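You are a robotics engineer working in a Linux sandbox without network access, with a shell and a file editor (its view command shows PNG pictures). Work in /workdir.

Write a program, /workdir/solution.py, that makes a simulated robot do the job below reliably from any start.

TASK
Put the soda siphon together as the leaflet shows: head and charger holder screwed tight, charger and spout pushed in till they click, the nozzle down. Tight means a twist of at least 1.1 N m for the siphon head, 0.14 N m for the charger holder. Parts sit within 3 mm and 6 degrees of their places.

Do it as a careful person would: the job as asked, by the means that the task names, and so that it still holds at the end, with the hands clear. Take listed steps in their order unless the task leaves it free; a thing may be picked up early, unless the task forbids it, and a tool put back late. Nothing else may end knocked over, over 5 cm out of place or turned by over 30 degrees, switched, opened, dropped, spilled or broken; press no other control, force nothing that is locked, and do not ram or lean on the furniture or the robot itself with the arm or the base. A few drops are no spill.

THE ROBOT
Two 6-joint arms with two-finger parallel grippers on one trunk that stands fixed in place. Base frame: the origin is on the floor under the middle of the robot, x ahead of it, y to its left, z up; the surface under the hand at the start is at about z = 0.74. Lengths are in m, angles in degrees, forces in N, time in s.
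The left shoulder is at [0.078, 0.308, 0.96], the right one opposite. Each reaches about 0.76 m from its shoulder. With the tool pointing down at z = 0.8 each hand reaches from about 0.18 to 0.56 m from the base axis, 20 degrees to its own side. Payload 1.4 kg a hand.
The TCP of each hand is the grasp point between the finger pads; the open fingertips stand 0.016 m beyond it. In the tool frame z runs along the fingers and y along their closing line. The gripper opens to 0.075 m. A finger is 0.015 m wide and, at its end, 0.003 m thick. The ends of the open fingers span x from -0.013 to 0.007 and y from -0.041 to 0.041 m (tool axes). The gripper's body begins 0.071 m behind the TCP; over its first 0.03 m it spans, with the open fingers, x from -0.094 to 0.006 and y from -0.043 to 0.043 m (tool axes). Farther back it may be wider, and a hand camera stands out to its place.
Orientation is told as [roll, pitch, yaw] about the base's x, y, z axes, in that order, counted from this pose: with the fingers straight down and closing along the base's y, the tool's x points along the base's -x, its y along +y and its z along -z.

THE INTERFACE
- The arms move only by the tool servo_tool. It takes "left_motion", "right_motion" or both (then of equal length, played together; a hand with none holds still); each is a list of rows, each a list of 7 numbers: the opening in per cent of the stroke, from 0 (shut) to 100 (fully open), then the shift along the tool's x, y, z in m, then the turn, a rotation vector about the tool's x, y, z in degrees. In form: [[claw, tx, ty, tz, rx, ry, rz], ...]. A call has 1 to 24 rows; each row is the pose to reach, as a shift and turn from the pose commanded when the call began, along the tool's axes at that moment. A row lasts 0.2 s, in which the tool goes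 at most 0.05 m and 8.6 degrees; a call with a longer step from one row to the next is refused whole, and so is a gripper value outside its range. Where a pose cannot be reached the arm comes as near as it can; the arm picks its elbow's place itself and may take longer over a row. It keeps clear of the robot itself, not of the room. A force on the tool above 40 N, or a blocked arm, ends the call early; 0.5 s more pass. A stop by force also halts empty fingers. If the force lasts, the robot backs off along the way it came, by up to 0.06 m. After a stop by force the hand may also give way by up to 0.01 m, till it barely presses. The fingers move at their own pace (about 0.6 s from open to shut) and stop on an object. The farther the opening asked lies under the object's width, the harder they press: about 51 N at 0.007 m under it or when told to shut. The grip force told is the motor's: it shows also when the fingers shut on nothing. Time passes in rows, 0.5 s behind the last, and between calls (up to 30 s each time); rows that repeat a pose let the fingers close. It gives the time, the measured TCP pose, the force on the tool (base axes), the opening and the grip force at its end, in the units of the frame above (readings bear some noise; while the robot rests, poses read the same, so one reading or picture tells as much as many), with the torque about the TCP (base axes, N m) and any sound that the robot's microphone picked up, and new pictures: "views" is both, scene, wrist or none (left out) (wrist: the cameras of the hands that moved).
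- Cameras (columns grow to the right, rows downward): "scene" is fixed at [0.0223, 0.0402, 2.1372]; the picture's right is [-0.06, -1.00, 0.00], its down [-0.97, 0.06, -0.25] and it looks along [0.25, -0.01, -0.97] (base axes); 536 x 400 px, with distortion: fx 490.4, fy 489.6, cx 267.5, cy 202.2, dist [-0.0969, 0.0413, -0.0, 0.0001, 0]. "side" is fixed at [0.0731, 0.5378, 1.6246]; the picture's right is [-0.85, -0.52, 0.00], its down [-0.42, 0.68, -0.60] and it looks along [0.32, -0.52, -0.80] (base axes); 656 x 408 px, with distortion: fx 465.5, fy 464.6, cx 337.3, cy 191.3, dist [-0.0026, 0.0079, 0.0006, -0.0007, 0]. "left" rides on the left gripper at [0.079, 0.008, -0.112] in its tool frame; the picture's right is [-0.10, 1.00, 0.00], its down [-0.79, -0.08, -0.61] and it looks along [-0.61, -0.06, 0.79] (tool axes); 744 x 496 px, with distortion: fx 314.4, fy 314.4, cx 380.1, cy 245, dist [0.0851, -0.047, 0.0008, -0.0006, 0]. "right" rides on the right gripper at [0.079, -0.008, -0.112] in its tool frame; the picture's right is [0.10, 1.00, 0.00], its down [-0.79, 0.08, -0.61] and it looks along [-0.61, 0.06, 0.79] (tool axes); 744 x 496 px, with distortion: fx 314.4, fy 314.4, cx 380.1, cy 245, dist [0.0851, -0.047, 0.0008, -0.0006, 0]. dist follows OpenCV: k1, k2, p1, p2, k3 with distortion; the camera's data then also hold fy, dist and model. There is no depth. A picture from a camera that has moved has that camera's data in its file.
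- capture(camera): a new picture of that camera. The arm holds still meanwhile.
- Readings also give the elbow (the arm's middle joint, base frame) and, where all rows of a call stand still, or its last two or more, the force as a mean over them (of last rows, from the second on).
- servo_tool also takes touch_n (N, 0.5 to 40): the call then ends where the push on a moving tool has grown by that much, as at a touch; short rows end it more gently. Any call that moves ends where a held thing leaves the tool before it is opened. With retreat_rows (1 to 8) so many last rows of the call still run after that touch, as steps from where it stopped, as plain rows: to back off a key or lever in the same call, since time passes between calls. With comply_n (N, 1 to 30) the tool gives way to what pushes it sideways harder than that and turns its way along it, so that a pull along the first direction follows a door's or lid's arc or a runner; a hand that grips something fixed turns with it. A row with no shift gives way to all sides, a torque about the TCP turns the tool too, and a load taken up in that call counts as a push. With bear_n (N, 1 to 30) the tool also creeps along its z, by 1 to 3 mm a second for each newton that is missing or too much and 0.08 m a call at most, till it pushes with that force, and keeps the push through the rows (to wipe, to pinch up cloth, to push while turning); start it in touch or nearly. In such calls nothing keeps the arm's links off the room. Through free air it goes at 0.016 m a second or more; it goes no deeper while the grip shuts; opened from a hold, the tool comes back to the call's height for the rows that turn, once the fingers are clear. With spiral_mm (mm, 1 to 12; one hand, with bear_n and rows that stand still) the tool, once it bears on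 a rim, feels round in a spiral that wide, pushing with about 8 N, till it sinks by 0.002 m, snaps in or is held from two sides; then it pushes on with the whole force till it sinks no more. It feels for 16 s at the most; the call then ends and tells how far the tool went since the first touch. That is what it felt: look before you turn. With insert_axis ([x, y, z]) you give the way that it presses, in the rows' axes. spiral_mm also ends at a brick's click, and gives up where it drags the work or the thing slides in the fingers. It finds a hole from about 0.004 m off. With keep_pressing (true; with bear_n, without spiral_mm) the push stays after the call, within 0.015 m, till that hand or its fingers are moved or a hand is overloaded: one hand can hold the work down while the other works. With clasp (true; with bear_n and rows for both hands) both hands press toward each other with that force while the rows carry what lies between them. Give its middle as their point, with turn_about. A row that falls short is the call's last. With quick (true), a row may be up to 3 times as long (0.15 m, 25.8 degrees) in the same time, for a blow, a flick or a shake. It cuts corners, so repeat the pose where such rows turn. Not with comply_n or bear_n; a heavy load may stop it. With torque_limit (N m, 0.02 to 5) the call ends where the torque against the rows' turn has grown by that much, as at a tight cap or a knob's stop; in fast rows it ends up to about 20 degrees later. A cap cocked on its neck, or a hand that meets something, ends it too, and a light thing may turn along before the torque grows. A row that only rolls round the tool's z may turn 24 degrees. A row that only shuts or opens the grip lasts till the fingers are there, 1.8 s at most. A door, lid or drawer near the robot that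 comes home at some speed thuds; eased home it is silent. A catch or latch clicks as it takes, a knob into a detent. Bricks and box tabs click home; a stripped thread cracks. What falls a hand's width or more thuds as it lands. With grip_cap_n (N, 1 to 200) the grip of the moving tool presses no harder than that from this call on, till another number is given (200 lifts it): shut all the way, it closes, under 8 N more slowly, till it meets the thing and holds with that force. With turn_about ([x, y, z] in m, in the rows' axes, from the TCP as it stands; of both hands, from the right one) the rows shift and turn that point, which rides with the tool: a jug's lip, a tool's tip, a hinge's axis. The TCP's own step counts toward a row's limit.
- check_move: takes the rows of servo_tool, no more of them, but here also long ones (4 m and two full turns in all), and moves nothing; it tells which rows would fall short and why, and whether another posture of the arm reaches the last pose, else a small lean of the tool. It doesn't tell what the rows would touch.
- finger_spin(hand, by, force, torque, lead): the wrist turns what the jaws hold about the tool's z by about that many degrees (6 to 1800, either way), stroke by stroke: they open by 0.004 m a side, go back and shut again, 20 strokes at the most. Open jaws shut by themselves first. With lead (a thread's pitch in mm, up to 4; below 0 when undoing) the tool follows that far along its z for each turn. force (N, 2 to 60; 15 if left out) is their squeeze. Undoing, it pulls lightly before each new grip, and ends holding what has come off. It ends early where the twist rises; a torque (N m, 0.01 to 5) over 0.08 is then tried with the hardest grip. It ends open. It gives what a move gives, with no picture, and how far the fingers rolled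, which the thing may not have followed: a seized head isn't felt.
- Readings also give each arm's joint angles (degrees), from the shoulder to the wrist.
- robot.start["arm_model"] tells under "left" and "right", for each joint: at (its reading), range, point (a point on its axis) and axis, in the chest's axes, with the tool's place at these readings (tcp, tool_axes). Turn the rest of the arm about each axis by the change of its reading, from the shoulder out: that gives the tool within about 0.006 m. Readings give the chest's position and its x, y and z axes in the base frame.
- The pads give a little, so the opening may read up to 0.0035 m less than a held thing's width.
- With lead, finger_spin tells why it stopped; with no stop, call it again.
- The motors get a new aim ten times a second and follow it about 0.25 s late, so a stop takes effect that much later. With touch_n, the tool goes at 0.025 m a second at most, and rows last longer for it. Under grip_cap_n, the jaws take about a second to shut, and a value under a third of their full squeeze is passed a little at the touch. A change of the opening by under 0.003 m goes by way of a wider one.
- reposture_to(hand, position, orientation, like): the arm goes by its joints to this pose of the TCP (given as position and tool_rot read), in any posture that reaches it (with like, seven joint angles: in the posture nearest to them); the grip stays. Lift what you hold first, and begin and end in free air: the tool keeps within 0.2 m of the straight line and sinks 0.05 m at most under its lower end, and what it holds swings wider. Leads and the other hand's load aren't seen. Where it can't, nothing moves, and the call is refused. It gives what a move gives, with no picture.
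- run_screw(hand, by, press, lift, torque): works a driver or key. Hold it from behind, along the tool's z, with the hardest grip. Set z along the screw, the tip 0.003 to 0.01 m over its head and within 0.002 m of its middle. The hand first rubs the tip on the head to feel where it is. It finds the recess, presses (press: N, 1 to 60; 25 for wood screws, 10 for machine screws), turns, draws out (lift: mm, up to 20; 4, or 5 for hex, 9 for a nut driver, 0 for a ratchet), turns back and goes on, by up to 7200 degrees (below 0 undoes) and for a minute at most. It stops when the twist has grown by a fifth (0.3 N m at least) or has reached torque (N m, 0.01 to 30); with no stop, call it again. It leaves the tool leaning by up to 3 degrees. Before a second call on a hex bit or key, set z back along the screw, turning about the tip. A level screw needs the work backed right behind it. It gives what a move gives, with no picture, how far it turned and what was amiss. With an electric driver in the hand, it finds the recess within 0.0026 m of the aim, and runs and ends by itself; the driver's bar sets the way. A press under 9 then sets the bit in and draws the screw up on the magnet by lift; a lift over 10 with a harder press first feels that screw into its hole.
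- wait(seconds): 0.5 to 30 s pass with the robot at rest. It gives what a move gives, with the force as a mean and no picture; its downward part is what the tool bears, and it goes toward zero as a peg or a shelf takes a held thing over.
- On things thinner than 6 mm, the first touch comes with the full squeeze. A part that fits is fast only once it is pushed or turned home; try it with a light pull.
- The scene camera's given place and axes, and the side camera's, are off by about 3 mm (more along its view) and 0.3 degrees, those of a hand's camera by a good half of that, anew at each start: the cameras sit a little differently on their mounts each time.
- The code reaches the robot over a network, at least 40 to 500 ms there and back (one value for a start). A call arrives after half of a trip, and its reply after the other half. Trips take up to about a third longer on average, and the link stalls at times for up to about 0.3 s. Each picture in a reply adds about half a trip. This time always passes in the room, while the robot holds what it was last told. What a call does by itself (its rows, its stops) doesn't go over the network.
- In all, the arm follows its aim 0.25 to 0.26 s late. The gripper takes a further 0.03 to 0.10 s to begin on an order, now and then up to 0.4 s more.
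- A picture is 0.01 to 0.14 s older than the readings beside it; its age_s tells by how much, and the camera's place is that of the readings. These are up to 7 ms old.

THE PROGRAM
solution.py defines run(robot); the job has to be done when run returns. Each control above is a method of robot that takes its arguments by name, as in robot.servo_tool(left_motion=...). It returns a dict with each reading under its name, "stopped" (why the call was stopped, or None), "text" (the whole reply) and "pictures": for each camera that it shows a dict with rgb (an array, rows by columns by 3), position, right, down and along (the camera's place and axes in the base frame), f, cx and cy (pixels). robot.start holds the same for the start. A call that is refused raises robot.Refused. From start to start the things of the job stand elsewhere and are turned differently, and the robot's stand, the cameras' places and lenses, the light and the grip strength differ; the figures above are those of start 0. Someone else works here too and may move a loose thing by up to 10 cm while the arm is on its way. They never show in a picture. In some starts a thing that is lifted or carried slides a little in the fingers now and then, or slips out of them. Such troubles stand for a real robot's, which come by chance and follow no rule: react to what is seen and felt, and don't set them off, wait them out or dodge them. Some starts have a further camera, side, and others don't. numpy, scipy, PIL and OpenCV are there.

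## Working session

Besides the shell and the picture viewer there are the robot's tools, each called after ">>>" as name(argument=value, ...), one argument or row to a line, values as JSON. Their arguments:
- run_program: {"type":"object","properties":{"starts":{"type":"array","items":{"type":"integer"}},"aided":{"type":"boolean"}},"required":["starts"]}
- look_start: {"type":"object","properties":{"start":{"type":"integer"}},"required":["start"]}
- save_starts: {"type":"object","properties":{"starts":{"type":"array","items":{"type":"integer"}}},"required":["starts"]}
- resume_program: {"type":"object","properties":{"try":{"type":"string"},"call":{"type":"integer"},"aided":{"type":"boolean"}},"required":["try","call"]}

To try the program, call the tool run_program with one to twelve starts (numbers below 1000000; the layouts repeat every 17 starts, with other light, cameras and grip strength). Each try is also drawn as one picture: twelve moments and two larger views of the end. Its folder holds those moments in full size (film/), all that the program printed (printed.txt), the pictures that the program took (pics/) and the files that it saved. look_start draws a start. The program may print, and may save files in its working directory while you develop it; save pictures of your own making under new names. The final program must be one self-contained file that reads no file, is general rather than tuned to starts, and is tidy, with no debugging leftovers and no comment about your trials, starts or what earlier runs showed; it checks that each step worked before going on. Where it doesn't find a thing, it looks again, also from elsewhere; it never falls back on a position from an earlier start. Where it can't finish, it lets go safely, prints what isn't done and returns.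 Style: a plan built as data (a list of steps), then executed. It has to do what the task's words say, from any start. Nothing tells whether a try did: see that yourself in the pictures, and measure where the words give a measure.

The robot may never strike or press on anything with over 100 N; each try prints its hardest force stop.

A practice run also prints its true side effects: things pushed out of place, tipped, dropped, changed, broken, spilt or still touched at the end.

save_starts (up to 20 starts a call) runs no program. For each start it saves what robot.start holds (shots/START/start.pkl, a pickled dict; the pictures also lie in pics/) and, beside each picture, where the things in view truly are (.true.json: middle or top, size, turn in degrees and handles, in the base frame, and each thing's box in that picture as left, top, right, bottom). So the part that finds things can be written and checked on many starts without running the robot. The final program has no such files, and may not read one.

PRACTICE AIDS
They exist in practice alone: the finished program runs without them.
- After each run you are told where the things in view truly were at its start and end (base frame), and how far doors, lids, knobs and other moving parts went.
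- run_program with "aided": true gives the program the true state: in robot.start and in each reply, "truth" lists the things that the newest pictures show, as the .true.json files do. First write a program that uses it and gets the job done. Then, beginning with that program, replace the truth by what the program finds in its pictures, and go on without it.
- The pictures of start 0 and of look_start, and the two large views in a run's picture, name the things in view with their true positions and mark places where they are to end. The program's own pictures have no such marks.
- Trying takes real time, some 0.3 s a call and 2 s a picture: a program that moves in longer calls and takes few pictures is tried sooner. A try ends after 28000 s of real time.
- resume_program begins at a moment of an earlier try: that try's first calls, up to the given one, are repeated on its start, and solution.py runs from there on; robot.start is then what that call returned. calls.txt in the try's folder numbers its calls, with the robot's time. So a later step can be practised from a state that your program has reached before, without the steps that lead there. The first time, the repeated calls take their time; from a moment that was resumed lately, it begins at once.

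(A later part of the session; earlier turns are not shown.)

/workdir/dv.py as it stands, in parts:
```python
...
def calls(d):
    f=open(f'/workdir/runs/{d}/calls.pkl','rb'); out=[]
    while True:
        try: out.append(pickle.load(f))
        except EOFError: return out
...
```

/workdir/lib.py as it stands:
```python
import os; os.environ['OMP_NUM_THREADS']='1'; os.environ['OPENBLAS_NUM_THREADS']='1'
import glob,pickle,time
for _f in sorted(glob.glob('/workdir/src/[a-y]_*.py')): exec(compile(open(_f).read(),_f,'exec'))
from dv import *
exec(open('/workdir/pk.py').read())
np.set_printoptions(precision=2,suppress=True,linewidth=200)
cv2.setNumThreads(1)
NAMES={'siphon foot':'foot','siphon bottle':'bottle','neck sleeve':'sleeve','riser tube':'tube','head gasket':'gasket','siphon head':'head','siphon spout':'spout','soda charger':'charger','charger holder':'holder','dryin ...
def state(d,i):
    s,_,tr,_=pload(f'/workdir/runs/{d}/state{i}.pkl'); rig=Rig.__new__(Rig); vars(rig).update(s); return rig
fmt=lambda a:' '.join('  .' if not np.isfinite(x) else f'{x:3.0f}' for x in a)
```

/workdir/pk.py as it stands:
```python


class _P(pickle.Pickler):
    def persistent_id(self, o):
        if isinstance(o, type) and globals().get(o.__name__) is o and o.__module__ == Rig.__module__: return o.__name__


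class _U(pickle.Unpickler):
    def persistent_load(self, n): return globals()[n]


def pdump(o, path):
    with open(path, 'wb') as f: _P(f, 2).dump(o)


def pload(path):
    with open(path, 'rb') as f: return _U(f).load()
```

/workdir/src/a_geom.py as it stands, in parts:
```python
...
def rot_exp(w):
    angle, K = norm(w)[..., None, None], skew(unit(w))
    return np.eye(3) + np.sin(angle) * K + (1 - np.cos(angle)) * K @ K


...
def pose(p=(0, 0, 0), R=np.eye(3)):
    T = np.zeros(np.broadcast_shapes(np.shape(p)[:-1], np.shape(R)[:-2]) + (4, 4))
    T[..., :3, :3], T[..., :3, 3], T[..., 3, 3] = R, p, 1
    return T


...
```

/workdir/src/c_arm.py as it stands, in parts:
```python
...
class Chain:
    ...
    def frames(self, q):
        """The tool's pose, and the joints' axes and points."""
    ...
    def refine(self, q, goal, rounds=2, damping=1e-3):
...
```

```bash
cd /workdir; grep -v "go miss" runs/024_start9/log.txt | awk '/#471 LOOK/,/step 10/' | grep -v "LOOK\| on " | sed 's/ T\[[^]]*\]//; s/  */ /g; s/in hand.*to seat/to seat/' | cut -c1-150 | awk '!(/to seat/ && p){print} {p=/to seat/ && !p}' | head -70
```

```text
 spout to seat [-16.8 0.6 -0.3] 0.2deg sd [0.6 0.8 0.8] ERR [ 1.5 -0.2 -1.9] tilt 0/88
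 #473 754s servo r n3 p[ 311.6 -147.1 956.9] F[ 1.5 1.2 -0.7] w15.6/58 
 #474 756s servo r n3 p[ 311.7 -147. 956.9] F[ 0.7 0.6 -0.4] w15.6/57 
 #475 757s servo r n3 p[ 311.7 -147. 957. ] F[ 0.3 0.3 -0.5] w15.6/58 
 #476 758s servo r n3 p[ 311.8 -147.1 957. ] F[ 0.5 0.6 -0.6] w15.6/58 
 trim False in 4 miss [-1.4 -1.2 0.1] 0.4deg
 spout to seat [-17.5 0.4 -0.1] 0.2deg sd [0.5 0.7 0.7] ERR [ 1.1 0.1 -1.7] tilt 0/88
 #479 761s servo r n7 p[ 317.7 -144.1 958.7] F[-5.6 -4.3 -3.1] w15.6/58 
 spout to seat [-11.6 -1.8 0.9] 1.4deg sd [0.5 0.7 0.8] ERR [ 1.4 0.2 -1.4] tilt 1/87
 #482 763s servo r n6 p[ 310.8 -148.9 958.1] F[4.6 3. 1.8] w15.6/58 
!! TROUBLE after call 482: the spout does not go in < fit insert enter
 #483 765s servo r n3 p[ 302.3 -155.4 958. ] F[3.7 3.6 1.6] w15.6/58 
 spout to seat [-29. 1.9 1.4] 2.1deg sd [2.2 1. 1. ] ERR [ 2.6 0.8 -1.8] tilt 2/88
 #485 767s servo r n5 p[ 313.4 -148. 959.4] F[-4.5 -3.8 -2.6] w15.6/58 
 #486 768s servo r n3 p[ 313.1 -147.9 958.4] F[-0.4 -1.9 0.9] w15.6/58 
 #487 769s servo r n3 p[ 311.9 -143. 956.6] F[-0.8 -1.6 1.1] w15.6/58 
 #488 770s servo r n3 p[ 311.5 -145.7 956.1] F[-0.9 -1.1 0.8] w15.6/58 
 #489 772s servo r n3 p[ 312.2 -146.8 956.2] F[4.3 0.9 0.7] w15.6/58 
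 trim False in 4 miss [-0.2 -0.8 -1.5] 0.4deg
 spout to seat [-16.5 -0. -1.8] 0.3deg sd [1.8 0.9 0.9] ERR [ 2.1 0.7 -2.5] tilt 1/86
 #492 774s servo r n3 p[ 312.3 -145.9 958.2] F[-0.5 0.1 -3. ] w15.6/58 
 #493 775s servo r n3 p[ 312.8 -146.1 958.7] F[ 0.4 0.8 -2.3] w15.6/58 
 #494 776s servo r n3 p[ 314.7 -145. 958.9] F[-0.7 0.7 -2.3] w15.6/58 
 #495 777s servo r n3 p[ 313.5 -145. 958.7] F[-0.5 0.2 0.6] w15.6/58 
 trim False in 4 miss [0.9 1.5 0.8] 0.4deg
 spout to seat [-13.5 -0. 0.7] 0.5deg sd [0.4 0.6 0.7] ERR [ 2. 1.2 -3.2] tilt 1/87
 #498 780s servo r n3 p[ 315.6 -142.9 958.5] F[0.7 1.2 1.8] w15.6/58 
 #499 781s servo r n3 p[ 313.2 -145.4 958. ] F[3.5 3.4 1.3] w15.6/58 
 trim True in 2 miss [ 0.9 1.2 -0.2] 0.3deg
 spout to seat [-14.3 0.7 -0.5] 0.3deg sd [0.3 0.6 0.6] ERR [ 2.9 1.9 -3.2] tilt 1/86
 #502 783s servo r n3 p[ 312. -146.3 958. ] F[3.3 2.9 0.6] w15.6/58 
 #503 784s servo r n3 p[ 310.5 -148.1 958.1] F[2.4 2.8 0.3] w15.6/59 
 #504 786s servo r n3 p[ 308.7 -150.5 958.6] F[1.6 1.8 0.1] w15.6/58 
 #505 787s servo r n4 p[ 310.7 -147.9 958.6] F[-5. -1.4 -1.9] w15.6/58 
 trim False in 4 miss [-1.8 -1.1 -0.1] 0.5deg
 spout to seat [-18.1 0.4 -0.1] 0.6deg sd [0.4 0.6 0.6] ERR [ 2.6 1.8 -2.7] tilt 1/86
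 #508 790s servo r n7 p[ 317.7 -141.1 958.3] F[-5.1 -4.3 -2.8] w15.6/58 
 spout to seat [-8.4 -0.6 -1. ] 0.9deg sd [0.4 0.6 0.7] ERR [ 2.5 1.5 -3.5] tilt 1/86
 #511 792s servo r n3 p[ 319.7 -137.5 958.1] F[-4.7 -4.4 -3.2] w15.6/58 
 spout to seat [-4.6 0.2 -1.3] 1.2deg sd [0.4 0.6 0.7] ERR [ 3.2 2. -3.8] tilt 1/85
 #514 795s servo l n4 p[354.6 -95. 912.6] F[5.7 2.4 2. ] w50.6/58 r n4 p[ 324.1 -132.8 956.8] F[-6.3 -5.9 -3.6] T[0.14, 0.03, 0.1] w15.6/58 heard: sna
 #515 796s servo l n4 p[353.8 -95.2 912.5] F[-1.1 4.7 2. ] w50.6/57 r n4 p[ 324.7 -131.9 956.9] F[-9.7 -9. -3.9] T[0.2, -0.21, 0.17] w15.6/58 
 #516 798s servo l n5 p[353.8 -95.1 912.8] F[-2.9 0.9 2. ] w50.6/58 r n5 p[ 324.4 -132.7 956.9] F[-2.2 -1.7 -1.7] T[0.12, -0.14, 0.1] w15.6/58 
 #517 799s servo r n2 p[ 324.5 -132.6 956.9] F[-2.5 -1.7 -1.8] w28.6/0 
 #518 801s servo r n7 p[ 321.6 -134.1 994.8] F[-0.3 0.5 -3.4] w28.6/0 
== step 10 fit ['charger'] after call 518 real 1134s cpu 69
```

```bash
cd /workdir; cat > t19.py <<'E'
from lib import *
import sys
def joints(d,a,b,side='right',st=None):
    C=calls(d); rig=state(d,st); ch=rig.chains[side]; prev=None; cmd=None
    return C,rig,ch
if __name__=='__main__':
    d=sys.argv[1]; a,b=int(sys.argv[2]),int(sys.argv[3]); side=sys.argv[4]
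    C=calls(d); rig=state(d,sys.argv[5]); ch=rig.chains[side]; cmd=rig.drives[side].command; q=rig.belief.q[side]; n0=pload(f'/workdir/runs/{d}/state{sys.argv[5]}.pkl')[1]
    print('trail',np.degrees(rig.drives[side].trail).T)
    for n,name,kw,rep,qs in C:
        if n<=n0: continue
        if n>b: break
        rows=kw.get(side+'_motion')
        c0=cmd
        if rows:
            T0=ch.frames(cmd)[0]
            for r in rows: cmd=ch.refine(cmd,T0@pose(r[1:4],rot_exp(np.radians(r[4:7]))),6)
        if n>=a and rows: print(n,len(rows),'dcmd',np.degrees(cmd-c0),'dq',np.degrees(qs[side]-q),'lag',np.degrees(cmd-qs[side]))
        q=qs[side]
E
python3 t19.py 024_start9 413 455 right 9
```

```text
trail [[-0.22 -0.06  0.32  0.37 -0.74 -1.06]
 [ 0.34  0.87  0.77  1.12  0.33  0.57]]
414 4 dcmd [-1.1   5.16 -5.49  0.73 -2.23  1.56] dq [-0.76  3.63 -3.57  0.58 -2.41  0.19] lag [-0.72  0.71 -0.57  1.07 -0.74 -0.82]
415 3 dcmd [-0.12 -1.68  1.85  0.08  1.44  0.29] dq [-0.16 -0.36  0.76 -0.13  0.36  0.23] lag [-0.68 -0.61  0.52  1.28  0.34 -0.75]
416 3 dcmd [ 0.   -0.    0.    0.45  0.    0.  ] dq [-0.08 -0.01  0.02  0.31  0.01  0.  ] lag [-0.59 -0.6   0.5   1.42  0.32 -0.76]
417 3 dcmd [0.   0.   0.   0.54 0.12 0.  ] dq [ 0.   -0.02  0.    0.7   0.    0.18] lag [-0.6  -0.58  0.5   1.26  0.44 -0.94]
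418 4 dcmd [ 0.45 -0.03 -1.5  -1.85 -1.31 -1.14] dq [ 0.16 -0.03 -0.53 -0.47 -0.15 -0.19] lag [-0.3  -0.58 -0.47 -0.12 -0.72 -1.89]
421 3 dcmd [ 0.   -0.   -0.   -0.11 -0.41  0.  ] dq [ 0.03  0.05 -0.04 -0.35 -0.03  0.04] lag [-0.34 -0.63 -0.43  0.13 -1.1  -1.93]
422 3 dcmd [-0.    0.    0.    0.   -0.37 -0.  ] dq [-0.08 -0.05  0.03 -0.17 -0.53  0.02] lag [-0.26 -0.58 -0.46  0.3  -0.94 -1.95]
423 3 dcmd [ 0.    0.   -0.    0.   -0.16  0.  ] dq [-0.02 -0.03 -0.   -0.03 -0.06 -0.03] lag [-0.24 -0.55 -0.46  0.34 -1.04 -1.92]
424 3 dcmd [-0.    0.   -0.    0.   -0.15 -0.  ] dq [ 0.03 -0.   -0.03  0.03 -0.22  0.04] lag [-0.27 -0.55 -0.43  0.31 -0.98 -1.96]
427 3 dcmd [-0.42  1.41  1.34  1.32  1.95 -0.25] dq [-0.11  0.07 -0.09  0.51  0.54 -0.23] lag [-0.58  0.79  0.99  1.12  0.44 -1.97]
428 3 dcmd [ 0.    0.    0.   -1.18 -1.45  0.  ] dq [-0.04  0.05  0.01 -0.19 -0.4  -0.03] lag [-0.54  0.75  0.98  0.13 -0.62 -1.94]
429 3 dcmd [ 0.    0.    0.   -0.18 -0.09  0.  ] dq [ 0.06  0.02  0.01 -0.03  0.    0.05] lag [-0.6   0.73  0.98 -0.02 -0.71 -1.99]
430 3 dcmd [ 0.    0.   -0.   -0.19  0.    0.  ] dq [-0.05  0.07  0.03 -0.33  0.   -0.03] lag [-0.55  0.66  0.94  0.11 -0.71 -1.96]
433 3 dcmd [-0.16 -1.25  0.16  1.69  1.55 -0.13] dq [ 0.   -0.12  0.45  0.34  0.51 -0.11] lag [-0.71 -0.48  0.66  1.47  0.33 -1.97]
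434 3 dcmd [ 0.   -0.    0.    0.1   0.21  0.  ] dq [-0.03  0.03 -0.06  0.21  0.32 -0.13] lag [-0.68 -0.51  0.71  1.36  0.22 -1.84]
435 3 dcmd [ 0.   -0.   -0.    0.26  0.    0.  ] dq [ 0.06 -0.01  0.05  0.    0.11  0.05] lag [-0.74 -0.5   0.67  1.62  0.11 -1.89]
436 3 dcmd [0.   0.   0.   0.28 0.   0.  ] dq [-0.05 -0.03  0.05  0.35 -0.04 -0.05] lag [-0.69 -0.46  0.62  1.54  0.15 -1.84]
439 3 dcmd [-0.    0.   -0.    0.26  0.26 -0.  ] dq [-0.05 -0.03  0.26  0.24 -0.02  0.03] lag [-0.64 -0.43  0.35  1.57  0.43 -1.87]
440 3 dcmd [-0.    1.39 -1.59 -1.77 -1.45  1.  ] dq [ 0.04  0.13 -0.21 -0.32 -0.17  0.05] lag [-0.68  0.83 -1.03  0.12 -0.85 -0.93]
441 3 dcmd [ 0.    0.   -0.    1.83  1.58  0.  ] dq [-0.01 -0.05  0.01  0.44  0.4   0.07] lag [-0.66  0.87 -1.03  1.51  0.32 -1.  ]
442 3 dcmd [-0.02  0.07 -0.36 -1.84 -1.6  -0.91] dq [-0.05  0.26 -0.91 -0.22 -0.28 -0.11] lag [-0.63  0.69 -0.48 -0.11 -0.99 -1.8 ]
445 3 dcmd [ 0.    0.    0.   -0.31 -0.66  0.  ] dq [-0.   -0.   -0.05 -0.37 -0.76 -0.  ] lag [-0.63  0.69 -0.42 -0.05 -0.89 -1.79]
446 3 dcmd [ 0.38 -1.33  1.4   1.42  1.6   0.95] dq [ 0.07 -0.1   0.13  0.25  0.36  0.06] lag [-0.32 -0.54  0.84  1.12  0.34 -0.9 ]
447 3 dcmd [-0.    0.   -0.   -1.57 -1.36 -0.  ] dq [ 0.17  0.    0.04 -0.54 -0.13  0.17] lag [-0.48 -0.54  0.8   0.09 -0.89 -1.07]
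448 3 dcmd [-0.38  1.3   0.28  1.51  1.48  0.  ] dq [-0.25  0.13  0.01  0.43  0.17 -0.06] lag [-0.61  0.64  1.08  1.17  0.42 -1.  ]
451 3 dcmd [ 0.    0.   -0.   -1.37 -1.26  0.  ] dq [-0.01 -0.06  0.13 -0.51 -0.19  0.  ] lag [-0.6   0.69  0.95  0.31 -0.64 -1.  ]
452 3 dcmd [-0.03  0.03  0.09  1.46  1.21  0.09] dq [-0.26  0.13  0.16  0.3   0.15  0.02] lag [-0.37  0.6   0.88  1.47  0.42 -0.94]
453 3 dcmd [-0.    0.   -0.    0.32 -1.33 -0.  ] dq [ 0.04  0.05  0.01  0.32 -0.15  0.02] lag [-0.42  0.55  0.87  1.47 -0.76 -0.96]
454 3 dcmd [0.   0.   0.   0.31 1.26 0.  ] dq [-0.02  0.01  0.02  0.26  0.13 -0.02] lag [-0.4   0.54  0.85  1.53  0.36 -0.94]
```

```bash
cd /workdir; ls; wc -l src/*; cat mk.sh show.sh lib.py ed.py; cat src/a_geom.py src/b_shapes.py src/c_arm.py
```

```text
an1.py
an10.py
an11.py
an12.py
an13.py
an2.py
an20.py
an21.py
an22.py
an3.py
an4.py
an5.py
an6.py
an7.py
an8.py
an9.py
ba.py
bak
boxfit.py
db3.pkl
db4.pkl
dev.py
dv.py
ed.py
explib.py
kin.py
lib.py
main_a.py
main_b.py
mk.sh
o1.txt
o2.txt
pics
pk.py
poses.pkl
runs
shots
show.sh
solution.py
src
start0
t1.py
t10.py
t11.py
t12.py
t13.py
t14.py
t15.py
t16.py
t17.py
t18.py
t19.py
t2.py
t3.py
t4.py
t5.py
t6.py
t7.py
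t8.py
t9.py
truth.py
v
vt.py
x1.py
x2.py
x3.py
x4.py
x5.py
   329 src/a_geom.py
    64 src/b_shapes.py
    84 src/c_arm.py
   190 src/d_belief.py
   259 src/e_vision.py
   250 src/f_find.py
   131 src/g_space.py
   224 src/h_motion.py
   327 src/i_plan.py
   430 src/j_job.py
    42 src/k_main.py
  2330 total
#!/bin/bash
# mk.sh [resume state] [extra file]: development build
cd /workdir
{ echo 'import os; os.environ["OMP_NUM_THREADS"]="1"; os.environ["OPENBLAS_NUM_THREADS"]="1"'; cat src/[a-y]_*.py dev.py pk.py; echo "RESUME = '${1:+/workdir/runs/$1}'"; [ -n "$2" ] && cat $2; } > solution.py
python3 -c "import ast;ast.parse(open('solution.py').read())"
#!/bin/bash
# show.sh RUN from-pattern [lines]
grep -v "go miss" /workdir/runs/$1/log.txt | awk "/$2/,0" | grep -v '^  File\|^    ~\|^    [a-z_]*(' | grep -v "^ #.*servo.*n[1-4] p.*/[0-9]*  *$" | sed 's/ T\[[^]]*\]//; s/  */ /g' | cut -c1-${4:-175} | head -${3:-70}
import os; os.environ['OMP_NUM_THREADS']='1'; os.environ['OPENBLAS_NUM_THREADS']='1'
import glob,pickle,time
for _f in sorted(glob.glob('/workdir/src/[a-y]_*.py')): exec(compile(open(_f).read(),_f,'exec'))
from dv import *
exec(open('/workdir/pk.py').read())
np.set_printoptions(precision=2,suppress=True,linewidth=200)
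cv2.setNumThreads(1)
NAMES={'siphon foot':'foot','siphon bottle':'bottle','neck sleeve':'sleeve','riser tube':'tube','head gasket':'gasket','siphon head':'head','siphon spout':'spout','soda charger':'charger','charger holder':'holder','drying block':'block','leaflet':'leaflet'}
def state(d,i):
    s,_,tr,_=pload(f'/workdir/runs/{d}/state{i}.pkl'); rig=Rig.__new__(Rig); vars(rig).update(s); return rig
fmt=lambda a:' '.join('  .' if not np.isfinite(x) else f'{x:3.0f}' for x in a)
def sub(f,a,b):
    f='/workdir/'+f; s=open(f).read(); assert s.count(a)==1,(f,a,s.count(a)); open(f,'w').write(s.replace(a,b))
def between(f,a,b,new):
    f='/workdir/'+f; s=open(f).read(); i=s.index(a); j=s.index(b,i+1) if b else len(s); open(f,'w').write(s[:i]+new+s[j:])
import copy
import dataclasses
import functools
import itertools

import cv2
import numpy as np
from numpy.lib.stride_tricks import sliding_window_view
from scipy.sparse.csgraph import dijkstra
from scipy.spatial import ConvexHull
from scipy.spatial.distance import cdist
from scipy.spatial.transform import Rotation

MM = 0.001
X, Y, Z = np.eye(3)


# ---------------------------------------------------------------- geometry

def dot(a, b):
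    return np.einsum("...i,...i", a, b)


def cross(a, b):
    return a[..., [1, 2, 0]] * b[..., [2, 0, 1]] - a[..., [2, 0, 1]] * b[..., [1, 2, 0]]


def norm(v):
    return np.sqrt(dot(v, v))


def unit(v):
    v = np.asarray(v, float)
    return v / np.maximum(norm(v), 1e-12)[..., None]


def skew(v):
    return cross(np.eye(3), np.asarray(v, float)[..., None, :])


def rot_exp(w):
    angle, K = norm(w)[..., None, None], skew(unit(w))
    return np.eye(3) + np.sin(angle) * K + (1 - np.cos(angle)) * K @ K


def rot_log(R):
    return Rotation.from_matrix(R.reshape(-1, 3, 3)).as_rotvec().reshape(R.shape[:-1])


def turn(axis, degrees):
    return rot_exp(unit(axis) * np.radians(degrees)[..., None])


def angle_about(axis, a, b):
    """The turn about the axis that brings a toward b, in radians."""
    return np.arctan2(dot(axis, cross(a, b)), dot(a, b) - dot(a, axis) * dot(b, axis))


def degrees_between(a, b):
    return np.degrees(np.arctan2(norm(cross(a, b)), dot(a, b)))


def pose(p=(0, 0, 0), R=np.eye(3)):
    T = np.zeros(np.broadcast_shapes(np.shape(p)[:-1], np.shape(R)[:-2]) + (4, 4))
    T[..., :3, :3], T[..., :3, 3], T[..., 3, 3] = R, p, 1
    return T


def origin(T):
    return T[..., :3, 3]


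def axes(T):
    return T[..., :3, :3]


def rotate(R, v):
    return (R @ np.asarray(v, float)[..., None])[..., 0]


def inverse(T):
    R = np.swapaxes(axes(T), -1, -2)
    return pose(-rotate(R, origin(T)), R)


def apply(T, points):
    """Points given in the axes of T (or of each T), in the axes that T is given in."""
    points = np.asarray(points, float)
    if points.ndim == 1:
        return rotate(axes(T), points) + origin(T)
    return points @ np.swapaxes(axes(T), -1, -2) + origin(T)[..., None, :]


def shifted(T, by):
    return pose(origin(T) + by, axes(T))


def nudged(T, twist):
    """T shifted by twist[:3] and turned about its own origin by twist[3:]."""
    return pose(origin(T) + twist[..., :3], rot_exp(twist[..., 3:]) @ axes(T))


def twist_to(A, B):
    return np.concatenate([origin(B) - origin(A), rot_log(axes(B) @ np.swapaxes(axes(A), -1, -2))], -1)


def carry(lever):
    """Maps a twist about a point to the same twist about point + lever."""
    M = np.eye(6)
    M[:3, 3:] = -skew(lever)
    return M


def both(R):
    """Turns both halves of a twist."""
    return np.kron(np.eye(2), R)


def spread(mm, degrees):
    """The covariance of a twist with these standard deviations."""
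    return np.diag(np.r_[np.broadcast_to(mm, 3) * MM, np.radians(np.broadcast_to(degrees, 3))] ** 2)


def orthonormal(R):
    u, _, vt = np.linalg.svd(R)
    return u @ vt


class Lens:
    """A pinhole camera with OpenCV's distortion."""

    def __init__(self, picture):
        self.f = np.array([picture["f"], picture.get("fy", picture["f"])], float)
        self.c = np.array([picture["cx"], picture["cy"]], float)
        self.dist = np.array(picture.get("dist", np.zeros(5)), float)
        self.size = np.array(picture["rgb"].shape[1::-1])

    def pixels(self, points):
        """Pixels of points given in the camera's axes; far outside where they cannot show."""
        depth = points[..., 2]
        x, y = (points[..., i] / np.maximum(depth, 1e-6) for i in (0, 1))
        k1, k2, p1, p2, k3 = self.dist
        r2 = x * x + y * y
        unseen = (depth < 0.01) | (r2 > 1.9)
        r2 = np.minimum(r2, 1.9)
        gain = 1 + r2 * (k1 + r2 * (k2 + r2 * k3))
        uv = np.stack([x * gain + 2 * p1 * x * y + p2 * (r2 + 2 * x * x),
                       y * gain + 2 * p2 * x * y + p1 * (r2 + 2 * y * y)], -1) * self.f + self.c
        uv[unseen] = -1000.0
        return uv

    def rays(self, uv):
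        K = np.array([[self.f[0], 0, self.c[0]], [0, self.f[1], self.c[1]], [0, 0, 1]])
        xy = cv2.undistortPoints(np.asarray(uv, float).reshape(-1, 1, 2), K, self.dist)[:, 0]
        return unit(np.c_[xy, np.ones(len(xy))])

    def inside(self, uv, margin=0):
        return np.all((uv >= margin) & (uv <= self.size - 1 - margin), axis=-1)


# ---------------------------------------------------------------- shapes

def spaced(counts):
    """Spreads so many points over each of some lines: the line and the share of the way for each point."""
    counts = counts.astype(int)
    which = np.repeat(np.arange(len(counts)), counts)
    return which, (np.arange(len(which)) - (np.cumsum(counts) - counts)[which] + 0.5) / counts[which]


class Lathe:
    """A solid of revolution. The profile lists (radius, height, surface) in mm, from the bottom
    outwards and up; each surface is that of the face which ends at its point."""

    def __init__(self, profile, origin=(0, 0, 0), axis=Z):
        self.rz = np.array([p[:2] for p in profile], float) * MM
        self.surface = np.array([SURFACES.index(p[2]) for p in profile[1:]])
        self.origin, self.axis = np.array(origin, float) * MM, unit(axis)

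    def rim_points(self, count=12):
        across = unit(cross(self.axis, X if abs(self.axis[0]) < 0.9 else Y))
        a = np.linspace(0, 2 * np.pi, count, endpoint=False)
        ring = np.outer(np.cos(a), across) + np.outer(np.sin(a), cross(self.axis, across))
        return np.vstack([self.origin + z * self.axis + r * ring for r, z in self.rz])

    def filling(self):
        """Balls along the axis, each as wide as the solid is there, and points round its widest rim."""
        low, high = self.rz[:, 1].min(), self.rz[:, 1].max()
        heights = np.linspace(low, high, int((high - low) / 0.011) + 2)
        inner = np.minimum(heights - low, high - heights)
        outer = [self.rz[np.argmin(np.abs(self.rz[:, 1] - z) - self.rz[:, 0]), 0] for z in heights]
        balls = np.c_[self.origin + heights[:, None] * self.axis, np.minimum(inner, outer)]
        rims = self.rim_points(10).reshape(-1, 10, 3)[[1, self.rz[:, 0].argmax()]].reshape(-1, 3)
        return np.vstack([balls, np.c_[rims, np.zeros(len(rims))]])

    def distance(self, points):
        """Signed distance from the surface."""
        height = (points - self.origin) @ self.axis
        rho = norm(points - self.origin - height[:, None] * self.axis)
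        starts, spans = self.rz[:-1], np.diff(self.rz, axis=0)
        offset = np.c_[rho, height][:, None] - starts
        gap = norm(offset - np.clip(dot(offset, spans) / dot(spans, spans), 0, 1)[..., None] * spans).min(1)
        share = offset[..., 1] / np.where(spans[:, 1] == 0, 1e-12, spans[:, 1])
        crossings = ((share >= 0) & (share < 1) & (share * spans[:, 0] > offset[..., 0])).sum(1)
        return np.where(crossings % 2, -gap, gap)

    def cast(self, eye, rays):
        """Distance and surface of each ray's first hit."""
        e = eye - self.origin
        ez, dz = e @ self.axis, (rays @ self.axis)[:, None]
        r0, z0 = self.rz[:-1].T
        dr, dh = np.diff(self.rz, axis=0).T
        dh = np.where(np.abs(dh) < 2e-5, 2e-5, dh)
        slope = dr / dh
        b0, b1 = r0 + slope * (ez - z0), slope * dz
        a = 1 - dz * dz - b1 * b1
        b = (rays @ e)[:, None] - ez * dz - b0 * b1
        disc = b * b - a * (e @ e - ez * ez - b0 * b0)
        root = np.sqrt(np.maximum(disc, 0))
        best = np.full(disc.shape, np.inf)
        for sign in (-1, 1):
            t = (sign * root - b) / np.where(np.abs(a) < 1e-12, 1e-12, a)
            s = (ez + t * dz - z0) / dh
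            best = np.where((disc > 0) & (t > 0) & (s >= 0) & (s <= 1), np.minimum(best, t), best)
        return best.min(1), self.surface[best.argmin(1)]

    def edges(self, eye, spacing):
        """Points on the creases and on the outline as seen from the eye, with their tangents."""
        e = eye - self.origin
        height = e @ self.axis
        out = e - height * self.axis
        rho, e1 = max(norm(out), 1e-6), unit(out)
        frame = np.array([e1, cross(self.axis, e1), self.axis])
        rings = self.rz[self.rz[:, 0] > 0]
        which, share = spaced(np.maximum(12, 2 * np.pi * rings[:, 0] / spacing))
        (r, z), cos, sin = rings[which].T, np.cos(2 * np.pi * share), np.sin(2 * np.pi * share)
        points, tangents = [np.c_[r * cos, r * sin, z]], [np.c_[-sin, cos, 0 * z]]
        starts, spans = self.rz[:-1], np.diff(self.rz, axis=0)
        facing = (starts[:, 0] + spans[:, 0] / np.where(spans[:, 1] == 0, 1e-9, spans[:, 1]) * (height - starts[:, 1])) / rho
        which, share = spaced(np.maximum(1, norm(spans) / spacing) * (np.abs(facing) < 1))
        (r, z), (dr, dz), cos = (starts[which] + share[:, None] * spans[which]).T, spans[which].T, facing[which]
        for sin in np.sqrt(1 - cos * cos) * [[-1], [1]]:
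            points.append(np.c_[r * cos, r * sin, z])
            tangents.append(unit(np.c_[dr * cos, dr * sin, dz]))
        return np.vstack(points) @ frame + self.origin, np.vstack(tangents) @ frame


class Hull:
    """The convex hull of some corners, given in mm."""

    def __init__(self, corners, surface):
        self.corners = np.array(corners, float) * MM
        hull = ConvexHull(self.corners)
        self.planes, self.surface = hull.equations, SURFACES.index(surface)
        self.lines = np.array([self.corners[np.delete(hull.simplices[i], k)]
                               for i in range(len(hull.simplices)) for k, j in enumerate(hull.neighbors[i])
                               if j > i and self.planes[i, :3] @ self.planes[j, :3] < 0.999])
        self.planes = np.unique(self.planes.round(8), axis=0)

    def rim_points(self):
        return self.corners

    def filling(self):
        points = np.vstack([self.corners, self.edges(None, 0.025)[0]])
        return np.c_[points, np.zeros(len(points))]

    def distance(self, points):
        """Signed distance from the surface; a little short of it off the edges."""
        return (points @ self.planes[:, :3].T + self.planes[:, 3]).max(1)

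    def cast(self, eye, rays):
        rate = rays @ self.planes[:, :3].T
        t = -(self.planes[:, :3] @ eye + self.planes[:, 3]) / np.where(np.abs(rate) < 1e-12, 1e-12, rate)
        enter = np.where(rate < 0, t, -np.inf).max(1)
        leave = np.where(rate < 0, np.inf, t).min(1)
        return np.where((enter < leave) & (enter > 0), enter, np.inf), np.full(len(rays), self.surface)

    def edges(self, eye, spacing):
        spans = self.lines[:, 1] - self.lines[:, 0]
        which, share = spaced(np.maximum(1, norm(spans) / spacing))
        return self.lines[which, 0] + share[:, None] * spans[which], unit(spans)[which]


def ball_around(points):
    centre = (points.min(0) + points.max(0)) / 2
    return np.r_[centre, norm(points - centre).max() * 1.05]


class Shape:
    """Some solids that move as one. The blanks hide what is behind them but give no edges."""

    def __init__(self, *solids, blanks=()):
        self.solids, self.blanks = solids, tuple(blanks)
        rims = [s.rim_points() for s in self.solids + self.blanks]
        self.balls = np.array([ball_around(points) for points in rims])
        *self.centre, self.radius = ball_around(np.vstack(rims))
        self.filling = np.vstack([s.filling() for s in self.solids + self.blanks])

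    def gap(self, T, centres, radii, far):
        """How far some balls are from the shape at the pose T, up to far."""
        gap = np.full(centres.shape[:-1], far)
        radii = np.broadcast_to(radii, gap.shape)
        chosen = np.nonzero(norm(centres - apply(T, self.centre)) < self.radius + far + radii)
        if len(chosen[0]):
            points = apply(inverse(T), centres[chosen])
            gap[chosen] = np.min([s.distance(points) for s in self.solids + self.blanks], 0) - radii[chosen]
        return gap

    def cast(self, T, rays):
        """Distance and surface of the first hit of rays from the origin, with the shape at the pose T."""
        eye, rays = origin(inverse(T)), rays @ axes(T)
        depth, surface = np.full(len(rays), np.inf), np.zeros(len(rays), int)
        towards = self.balls[:, :3] - eye
        clear = dot(towards, towards) - self.balls[:, 3] ** 2
        near = (towards @ rays.T > np.sqrt(np.abs(clear))[:, None]) | (clear < 0)[:, None]
        for i in np.flatnonzero(near.any(1)):
            chosen = np.flatnonzero(near[i])
            d, s = (self.solids + self.blanks)[i].cast(eye, rays[chosen])
            nearer = d < depth[chosen]
            depth[chosen[nearer]], surface[chosen[nearer]] = d[nearer], s[nearer]
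        return depth, surface

    def edges(self, eye, spacing):
        points, tangents = zip(*(s.edges(eye, spacing) for s in self.solids))
        return np.vstack(points), np.vstack(tangents)


def box(xs, ys, zs):
    return [(x, y, z) for x in xs for y in ys for z in zs]


SURFACES = ("none", "hand", "black", "black top", "red", "chrome", "white", "white top", "blue",
            "orange", "gold", "gold top", "wood", "hole", "paper")


def rod(a, b, radius, surface):
    length = norm(np.subtract(b, a))
    return Lathe([(0, 0, ""), (radius, 0, surface), (radius, length, surface), (0, length, surface)],
                 a, np.subtract(b, a))


SHAPES = {
    "foot": Shape(Lathe([(0, 0, ""), (44.9, 0, "black"), (44.9, 4.8, "black"), (35.5, 21.8, "black"),
                         (32.5, 21.8, "black top"), (32.5, 5, "black"), (0, 5, "black top")])),
    "bottle": Shape(Lathe([(0, 0, ""), (26.5, 0, "red"), (29.8, 4, "red"), (29.8, 117, "red"), (28.4, 121.4, "red"),
                           (17.6, 142.7, "red"), (17.6, 165, "chrome"), (14.3, 165, "red"), (14.3, 140, "chrome"),
                           (0, 140, "chrome")])),
    "sleeve": Shape(Lathe([(9.2, 0, ""), (12, 0, "white"), (13.6, 4, "white"), (13.6, 50, "white"), (17.6, 50, "white"),
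                           (17.6, 56, "white"), (10.7, 56, "white top"), (9.2, 54, "white top"), (9.2, 0, "white")])),
    "tube": Shape(Lathe([(0, 0, ""), (4, 0, "blue"), (4, 138.5, "blue"), (9, 144.3, "blue"), (9, 150, "blue"),
                         (14.8, 150, "blue"), (14.8, 155, "blue"), (5.3, 155, "blue"), (5.3, 169, "blue"),
                         (4, 171, "blue"), (2.8, 171, "blue"), (0, 171, "hole")])),
    "gasket": Shape(Lathe([(6.2, 0, ""), (16, 0, "orange"), (16, 6.5, "orange"), (6.2, 6.5, "orange"),
                           (6.2, 0, "orange")])),
    "head": Shape(Lathe([(0, 0, ""), (24, 0, "chrome"), (24, 3, "chrome"), (24.8, 3, "black"), (24.8, 19.8, "black"),
                         (24, 19.8, "black"), (24.5, 22.7, "chrome"), (18, 32, "chrome"),
                         (18, 51, "chrome"), (12, 57.2, "chrome"), (0, 57.2, "chrome")]),
                  Lathe([(0, 10, ""), (9.3, 10, "chrome"), (9.3, 32.3, "chrome"), (5, 32.3, "chrome"), (5, 20, "hole"),
                         (0, 20, "hole")], (0, 0, 45), -Y),
                  Lathe([(0, 27, ""), (13.1, 27, "chrome"), (13.1, 42.2, "chrome"), (10.1, 42.2, "chrome"), (10.1, 53, "gold"),
                         (8.8, 54.4, "gold top"), (6, 54.4, "gold top"), (6, 44, "gold"), (0, 44, "gold")], (52, 0, 0)),
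                  rod((0, 3, 58), (0, 23, 63.8), 4.1, "black"), rod((0, 23, 63.8), (0, 41, 49), 4.1, "black"),
                  rod((0, 40.4, 51), (0, 47, 21), 4.1, "black"),
                  blanks=[Hull(box((12, 40), (-5, 5), (31, 41)), "chrome")]),
    "spout": Shape(Lathe([(0, -28, ""), (8.1, -28, "black"), (8.1, 0, "black"), (4.6, 0, "black"), (4.6, 10.2, "black"),
                          (3.7, 12, "black"), (0, 12, "black")], axis=X),
                   Lathe([(0, -27, ""), (4.6, -27, "black"), (4.6, -5, "black"), (7.3, -5, "black"), (7.3, 5, "black"),
                          (5.1, 7, "black"), (0, 7, "black")], (-35.7, 0, 0))),
    "charger": Shape(Lathe([(0, 0, ""), (4, 0, "gold"), (4, 8.7, "gold"), (8.9, 21, "gold"), (8.9, 57, "gold"),
                            (6.9, 62.5, "gold"), (0, 65.5, "gold")])),
    "holder": Shape(Lathe([(0, 0, ""), (14.2, 0, "black"), (14.2, 34.5, "black"), (15.1, 37, "black"),
                           (15.1, 61.5, "black"), (10.9, 72, "black"), (0, 73, "black")])),
    "block": Shape(Hull(box((-75, 75), (-35, 35), (0, 40)), "wood")),
    "leaflet": Shape(blanks=[Hull(box((0, 170), (-212, 212), (0,)) + box((165,), (-212, 212), (255,)), "paper")]),
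}

FINGER = ([(5.5, 0, 16), (-6, 0, 16), (5.5, 2.3, 16), (-6, 2.3, 16), (-11, 0, 8), (5, 0, -8), (5, 8.3, -8),
           (-22, 0, -8), (-22, 4, -8)],
          [(5, 0, -8), (5, 8.3, -8), (-22, 0, -8), (-22, 4, -8), (5, 24.5, -50), (5, 3, -50), (-58, 0, -50),
           (-58, 10, -50)],
          box((5, -94), (2, 25.5), (-50, -68)))


def hand_shape(side, width):
    """The gripper in its tool frame at this opening."""
    half, flip = width / 2 / MM, 1 if side == "right" else -1
    fingers = [[Hull([(x, sign * (half + y), z) for x, y, z in corners], "hand") for corners in FINGER]
               for sign in (-1, 1)]
    slide = Hull(box((4, -40), (-flip * (half + 25), flip * (36 - half)), (-59, -70)), "hand")
    body = Hull(box((2, -94), (-45, 43), (-69, -101)), "hand")
    wrist = Lathe([(0, -170, ""), (31, -170, "hand"), (31, -90, "hand"), (0, -90, "hand")], (-44, 0, 0))
    return Shape(*fingers[0][:2], *fingers[1][:2], blanks=(fingers[0][2], fingers[1][2], slide, body, wrist))



# ---------------------------------------------------------------- the arms' joints

SIDES = ("left", "right")
OTHER = {"left": "right", "right": "left"}
OUTWARD = {"left": 1, "right": -1}
JOINTS = [0, 1, 3, 4, 5, 6]
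DOWN = np.diag([-1.0, 1.0, -1.0])
WRIST = np.array([-44, 0, -166]) * MM
HAND_WEIGHT_AT = np.array([-40, 0, -120]) * MM


def read_pose(reply, side):
    R = Rotation.from_euler("xyz", reply[side + "_tool_rot"], degrees=True).as_matrix()
    return pose(reply[side + "_position"], R @ DOWN)


class Chain:
    """An arm as its readings count it. All methods take one posture or many."""

    def __init__(self, start, side):
        model = start["arm_model"][side]
        chest = pose(start["chest position"], orthonormal(np.transpose(start["chest axes"])))
        self.side = side
        self.zero, self.limits = np.radians(model["at"])[JOINTS], np.radians(model["range"])[JOINTS]
        self.points = apply(chest, np.array(model["point"])[JOINTS])
        self.axes = unit(np.array(model["axis"])[JOINTS]) @ axes(chest).T
        self.tool = chest @ pose(model["tcp"], orthonormal(np.transpose(model["tool_axes"])))
        self.spins = np.zeros((6, 4, 4))
        self.spins[:, :3, :3], self.spins[:, :3, 3] = skew(self.axes), cross(self.points, self.axes)

    def frames(self, q):
        """The tool's pose, and the joints' axes and points."""
        angle = (q - self.zero)[..., None, None]
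        steps = np.eye(4) + np.sin(angle) * self.spins + (1 - np.cos(angle)) * (self.spins @ self.spins)
        for i in range(1, 6):
            steps[..., i, :, :] = steps[..., i - 1, :, :] @ steps[..., i, :, :]
        R = axes(steps)
        return steps[..., 5, :, :] @ self.tool, rotate(R, self.axes), rotate(R, self.points) + origin(steps)

    def jacobian(self, q):
        T, along, points = self.frames(q)
        return T, np.swapaxes(np.concatenate([cross(along, origin(T)[..., None, :] - points), along], -1), -1, -2)

    def levers(self, q):
        """The lever of the hand's weight about each joint."""
        T, along, points = self.frames(q)
        return dot(cross(apply(T, HAND_WEIGHT_AT)[..., None, :] - points, -Z), along)

    def refine(self, q, goal, rounds=2, damping=1e-3):
        weight = np.array([1, 1, 1, 0.15, 0.15, 0.15])
        for _ in range(rounds):
            T, J = self.jacobian(q)
            Jt = np.swapaxes(J, -1, -2) * weight ** 2
            step = rotate(np.linalg.inv(Jt @ J + damping ** 2 * np.eye(6)) @ Jt, twist_to(T, goal))
            q = q + np.clip(step, -0.05, 0.05)
        return q

    def solve(self, goal):
        """The elbow-up posture for a pose of the tool, and by how many metres the arm could reach farther."""
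        a, p = self.axes, self.points
        wrist0, wrist = apply(self.tool, WRIST), apply(goal, WRIST)
        swing = angle_about(a[0], wrist0 - p[0], wrist - p[0])
        back = rot_exp(-swing[..., None] * a[0])
        wrist, R = rotate(back, wrist - p[0]) + p[0], back @ axes(goal)
        pitch = angle_about(a[1], self.tool[:3, 2], R[..., 2])
        R = rot_exp(-pitch[..., None] * a[1]) @ R
        yaw = angle_about(a[4], self.tool[:3, 2], R[..., 2])
        roll = angle_about(a[5], self.tool[:3, 0], (rot_exp(-yaw[..., None] * a[4]) @ R)[..., 0])
        span = wrist - rotate(rot_exp(pitch[..., None] * a[1]), wrist0 - p[3]) - p[1]
        upper, fore = p[2] - p[1], p[3] - p[2]
        cos = (norm(span) ** 2 - upper @ upper - fore @ fore) / (2 * norm(upper) * norm(fore))
        elbow = np.arccos(np.clip(cos, -1, 1)) - angle_about(a[1], upper, fore)
        lift = angle_about(a[1], upper + rotate(rot_exp(elbow[..., None] * a[1]), fore), span)
        q = self.zero + np.stack([swing, lift, elbow, pitch - lift - elbow, yaw, roll], -1)
        middle = self.limits.mean(1)
        q = (q - middle + np.pi) % (2 * np.pi) - np.pi + middle
        return self.refine(q, goal, 1, 0.01), norm(upper) + norm(fore) - norm(span)

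    def read(self, reply):
        """The joint angles, sharpened by the finer reading of the tool's place."""
        q = np.radians(reply[self.side + "_joint angles"])[JOINTS]
        return self.refine(q, read_pose(reply, self.side), 1, 0.06)
```

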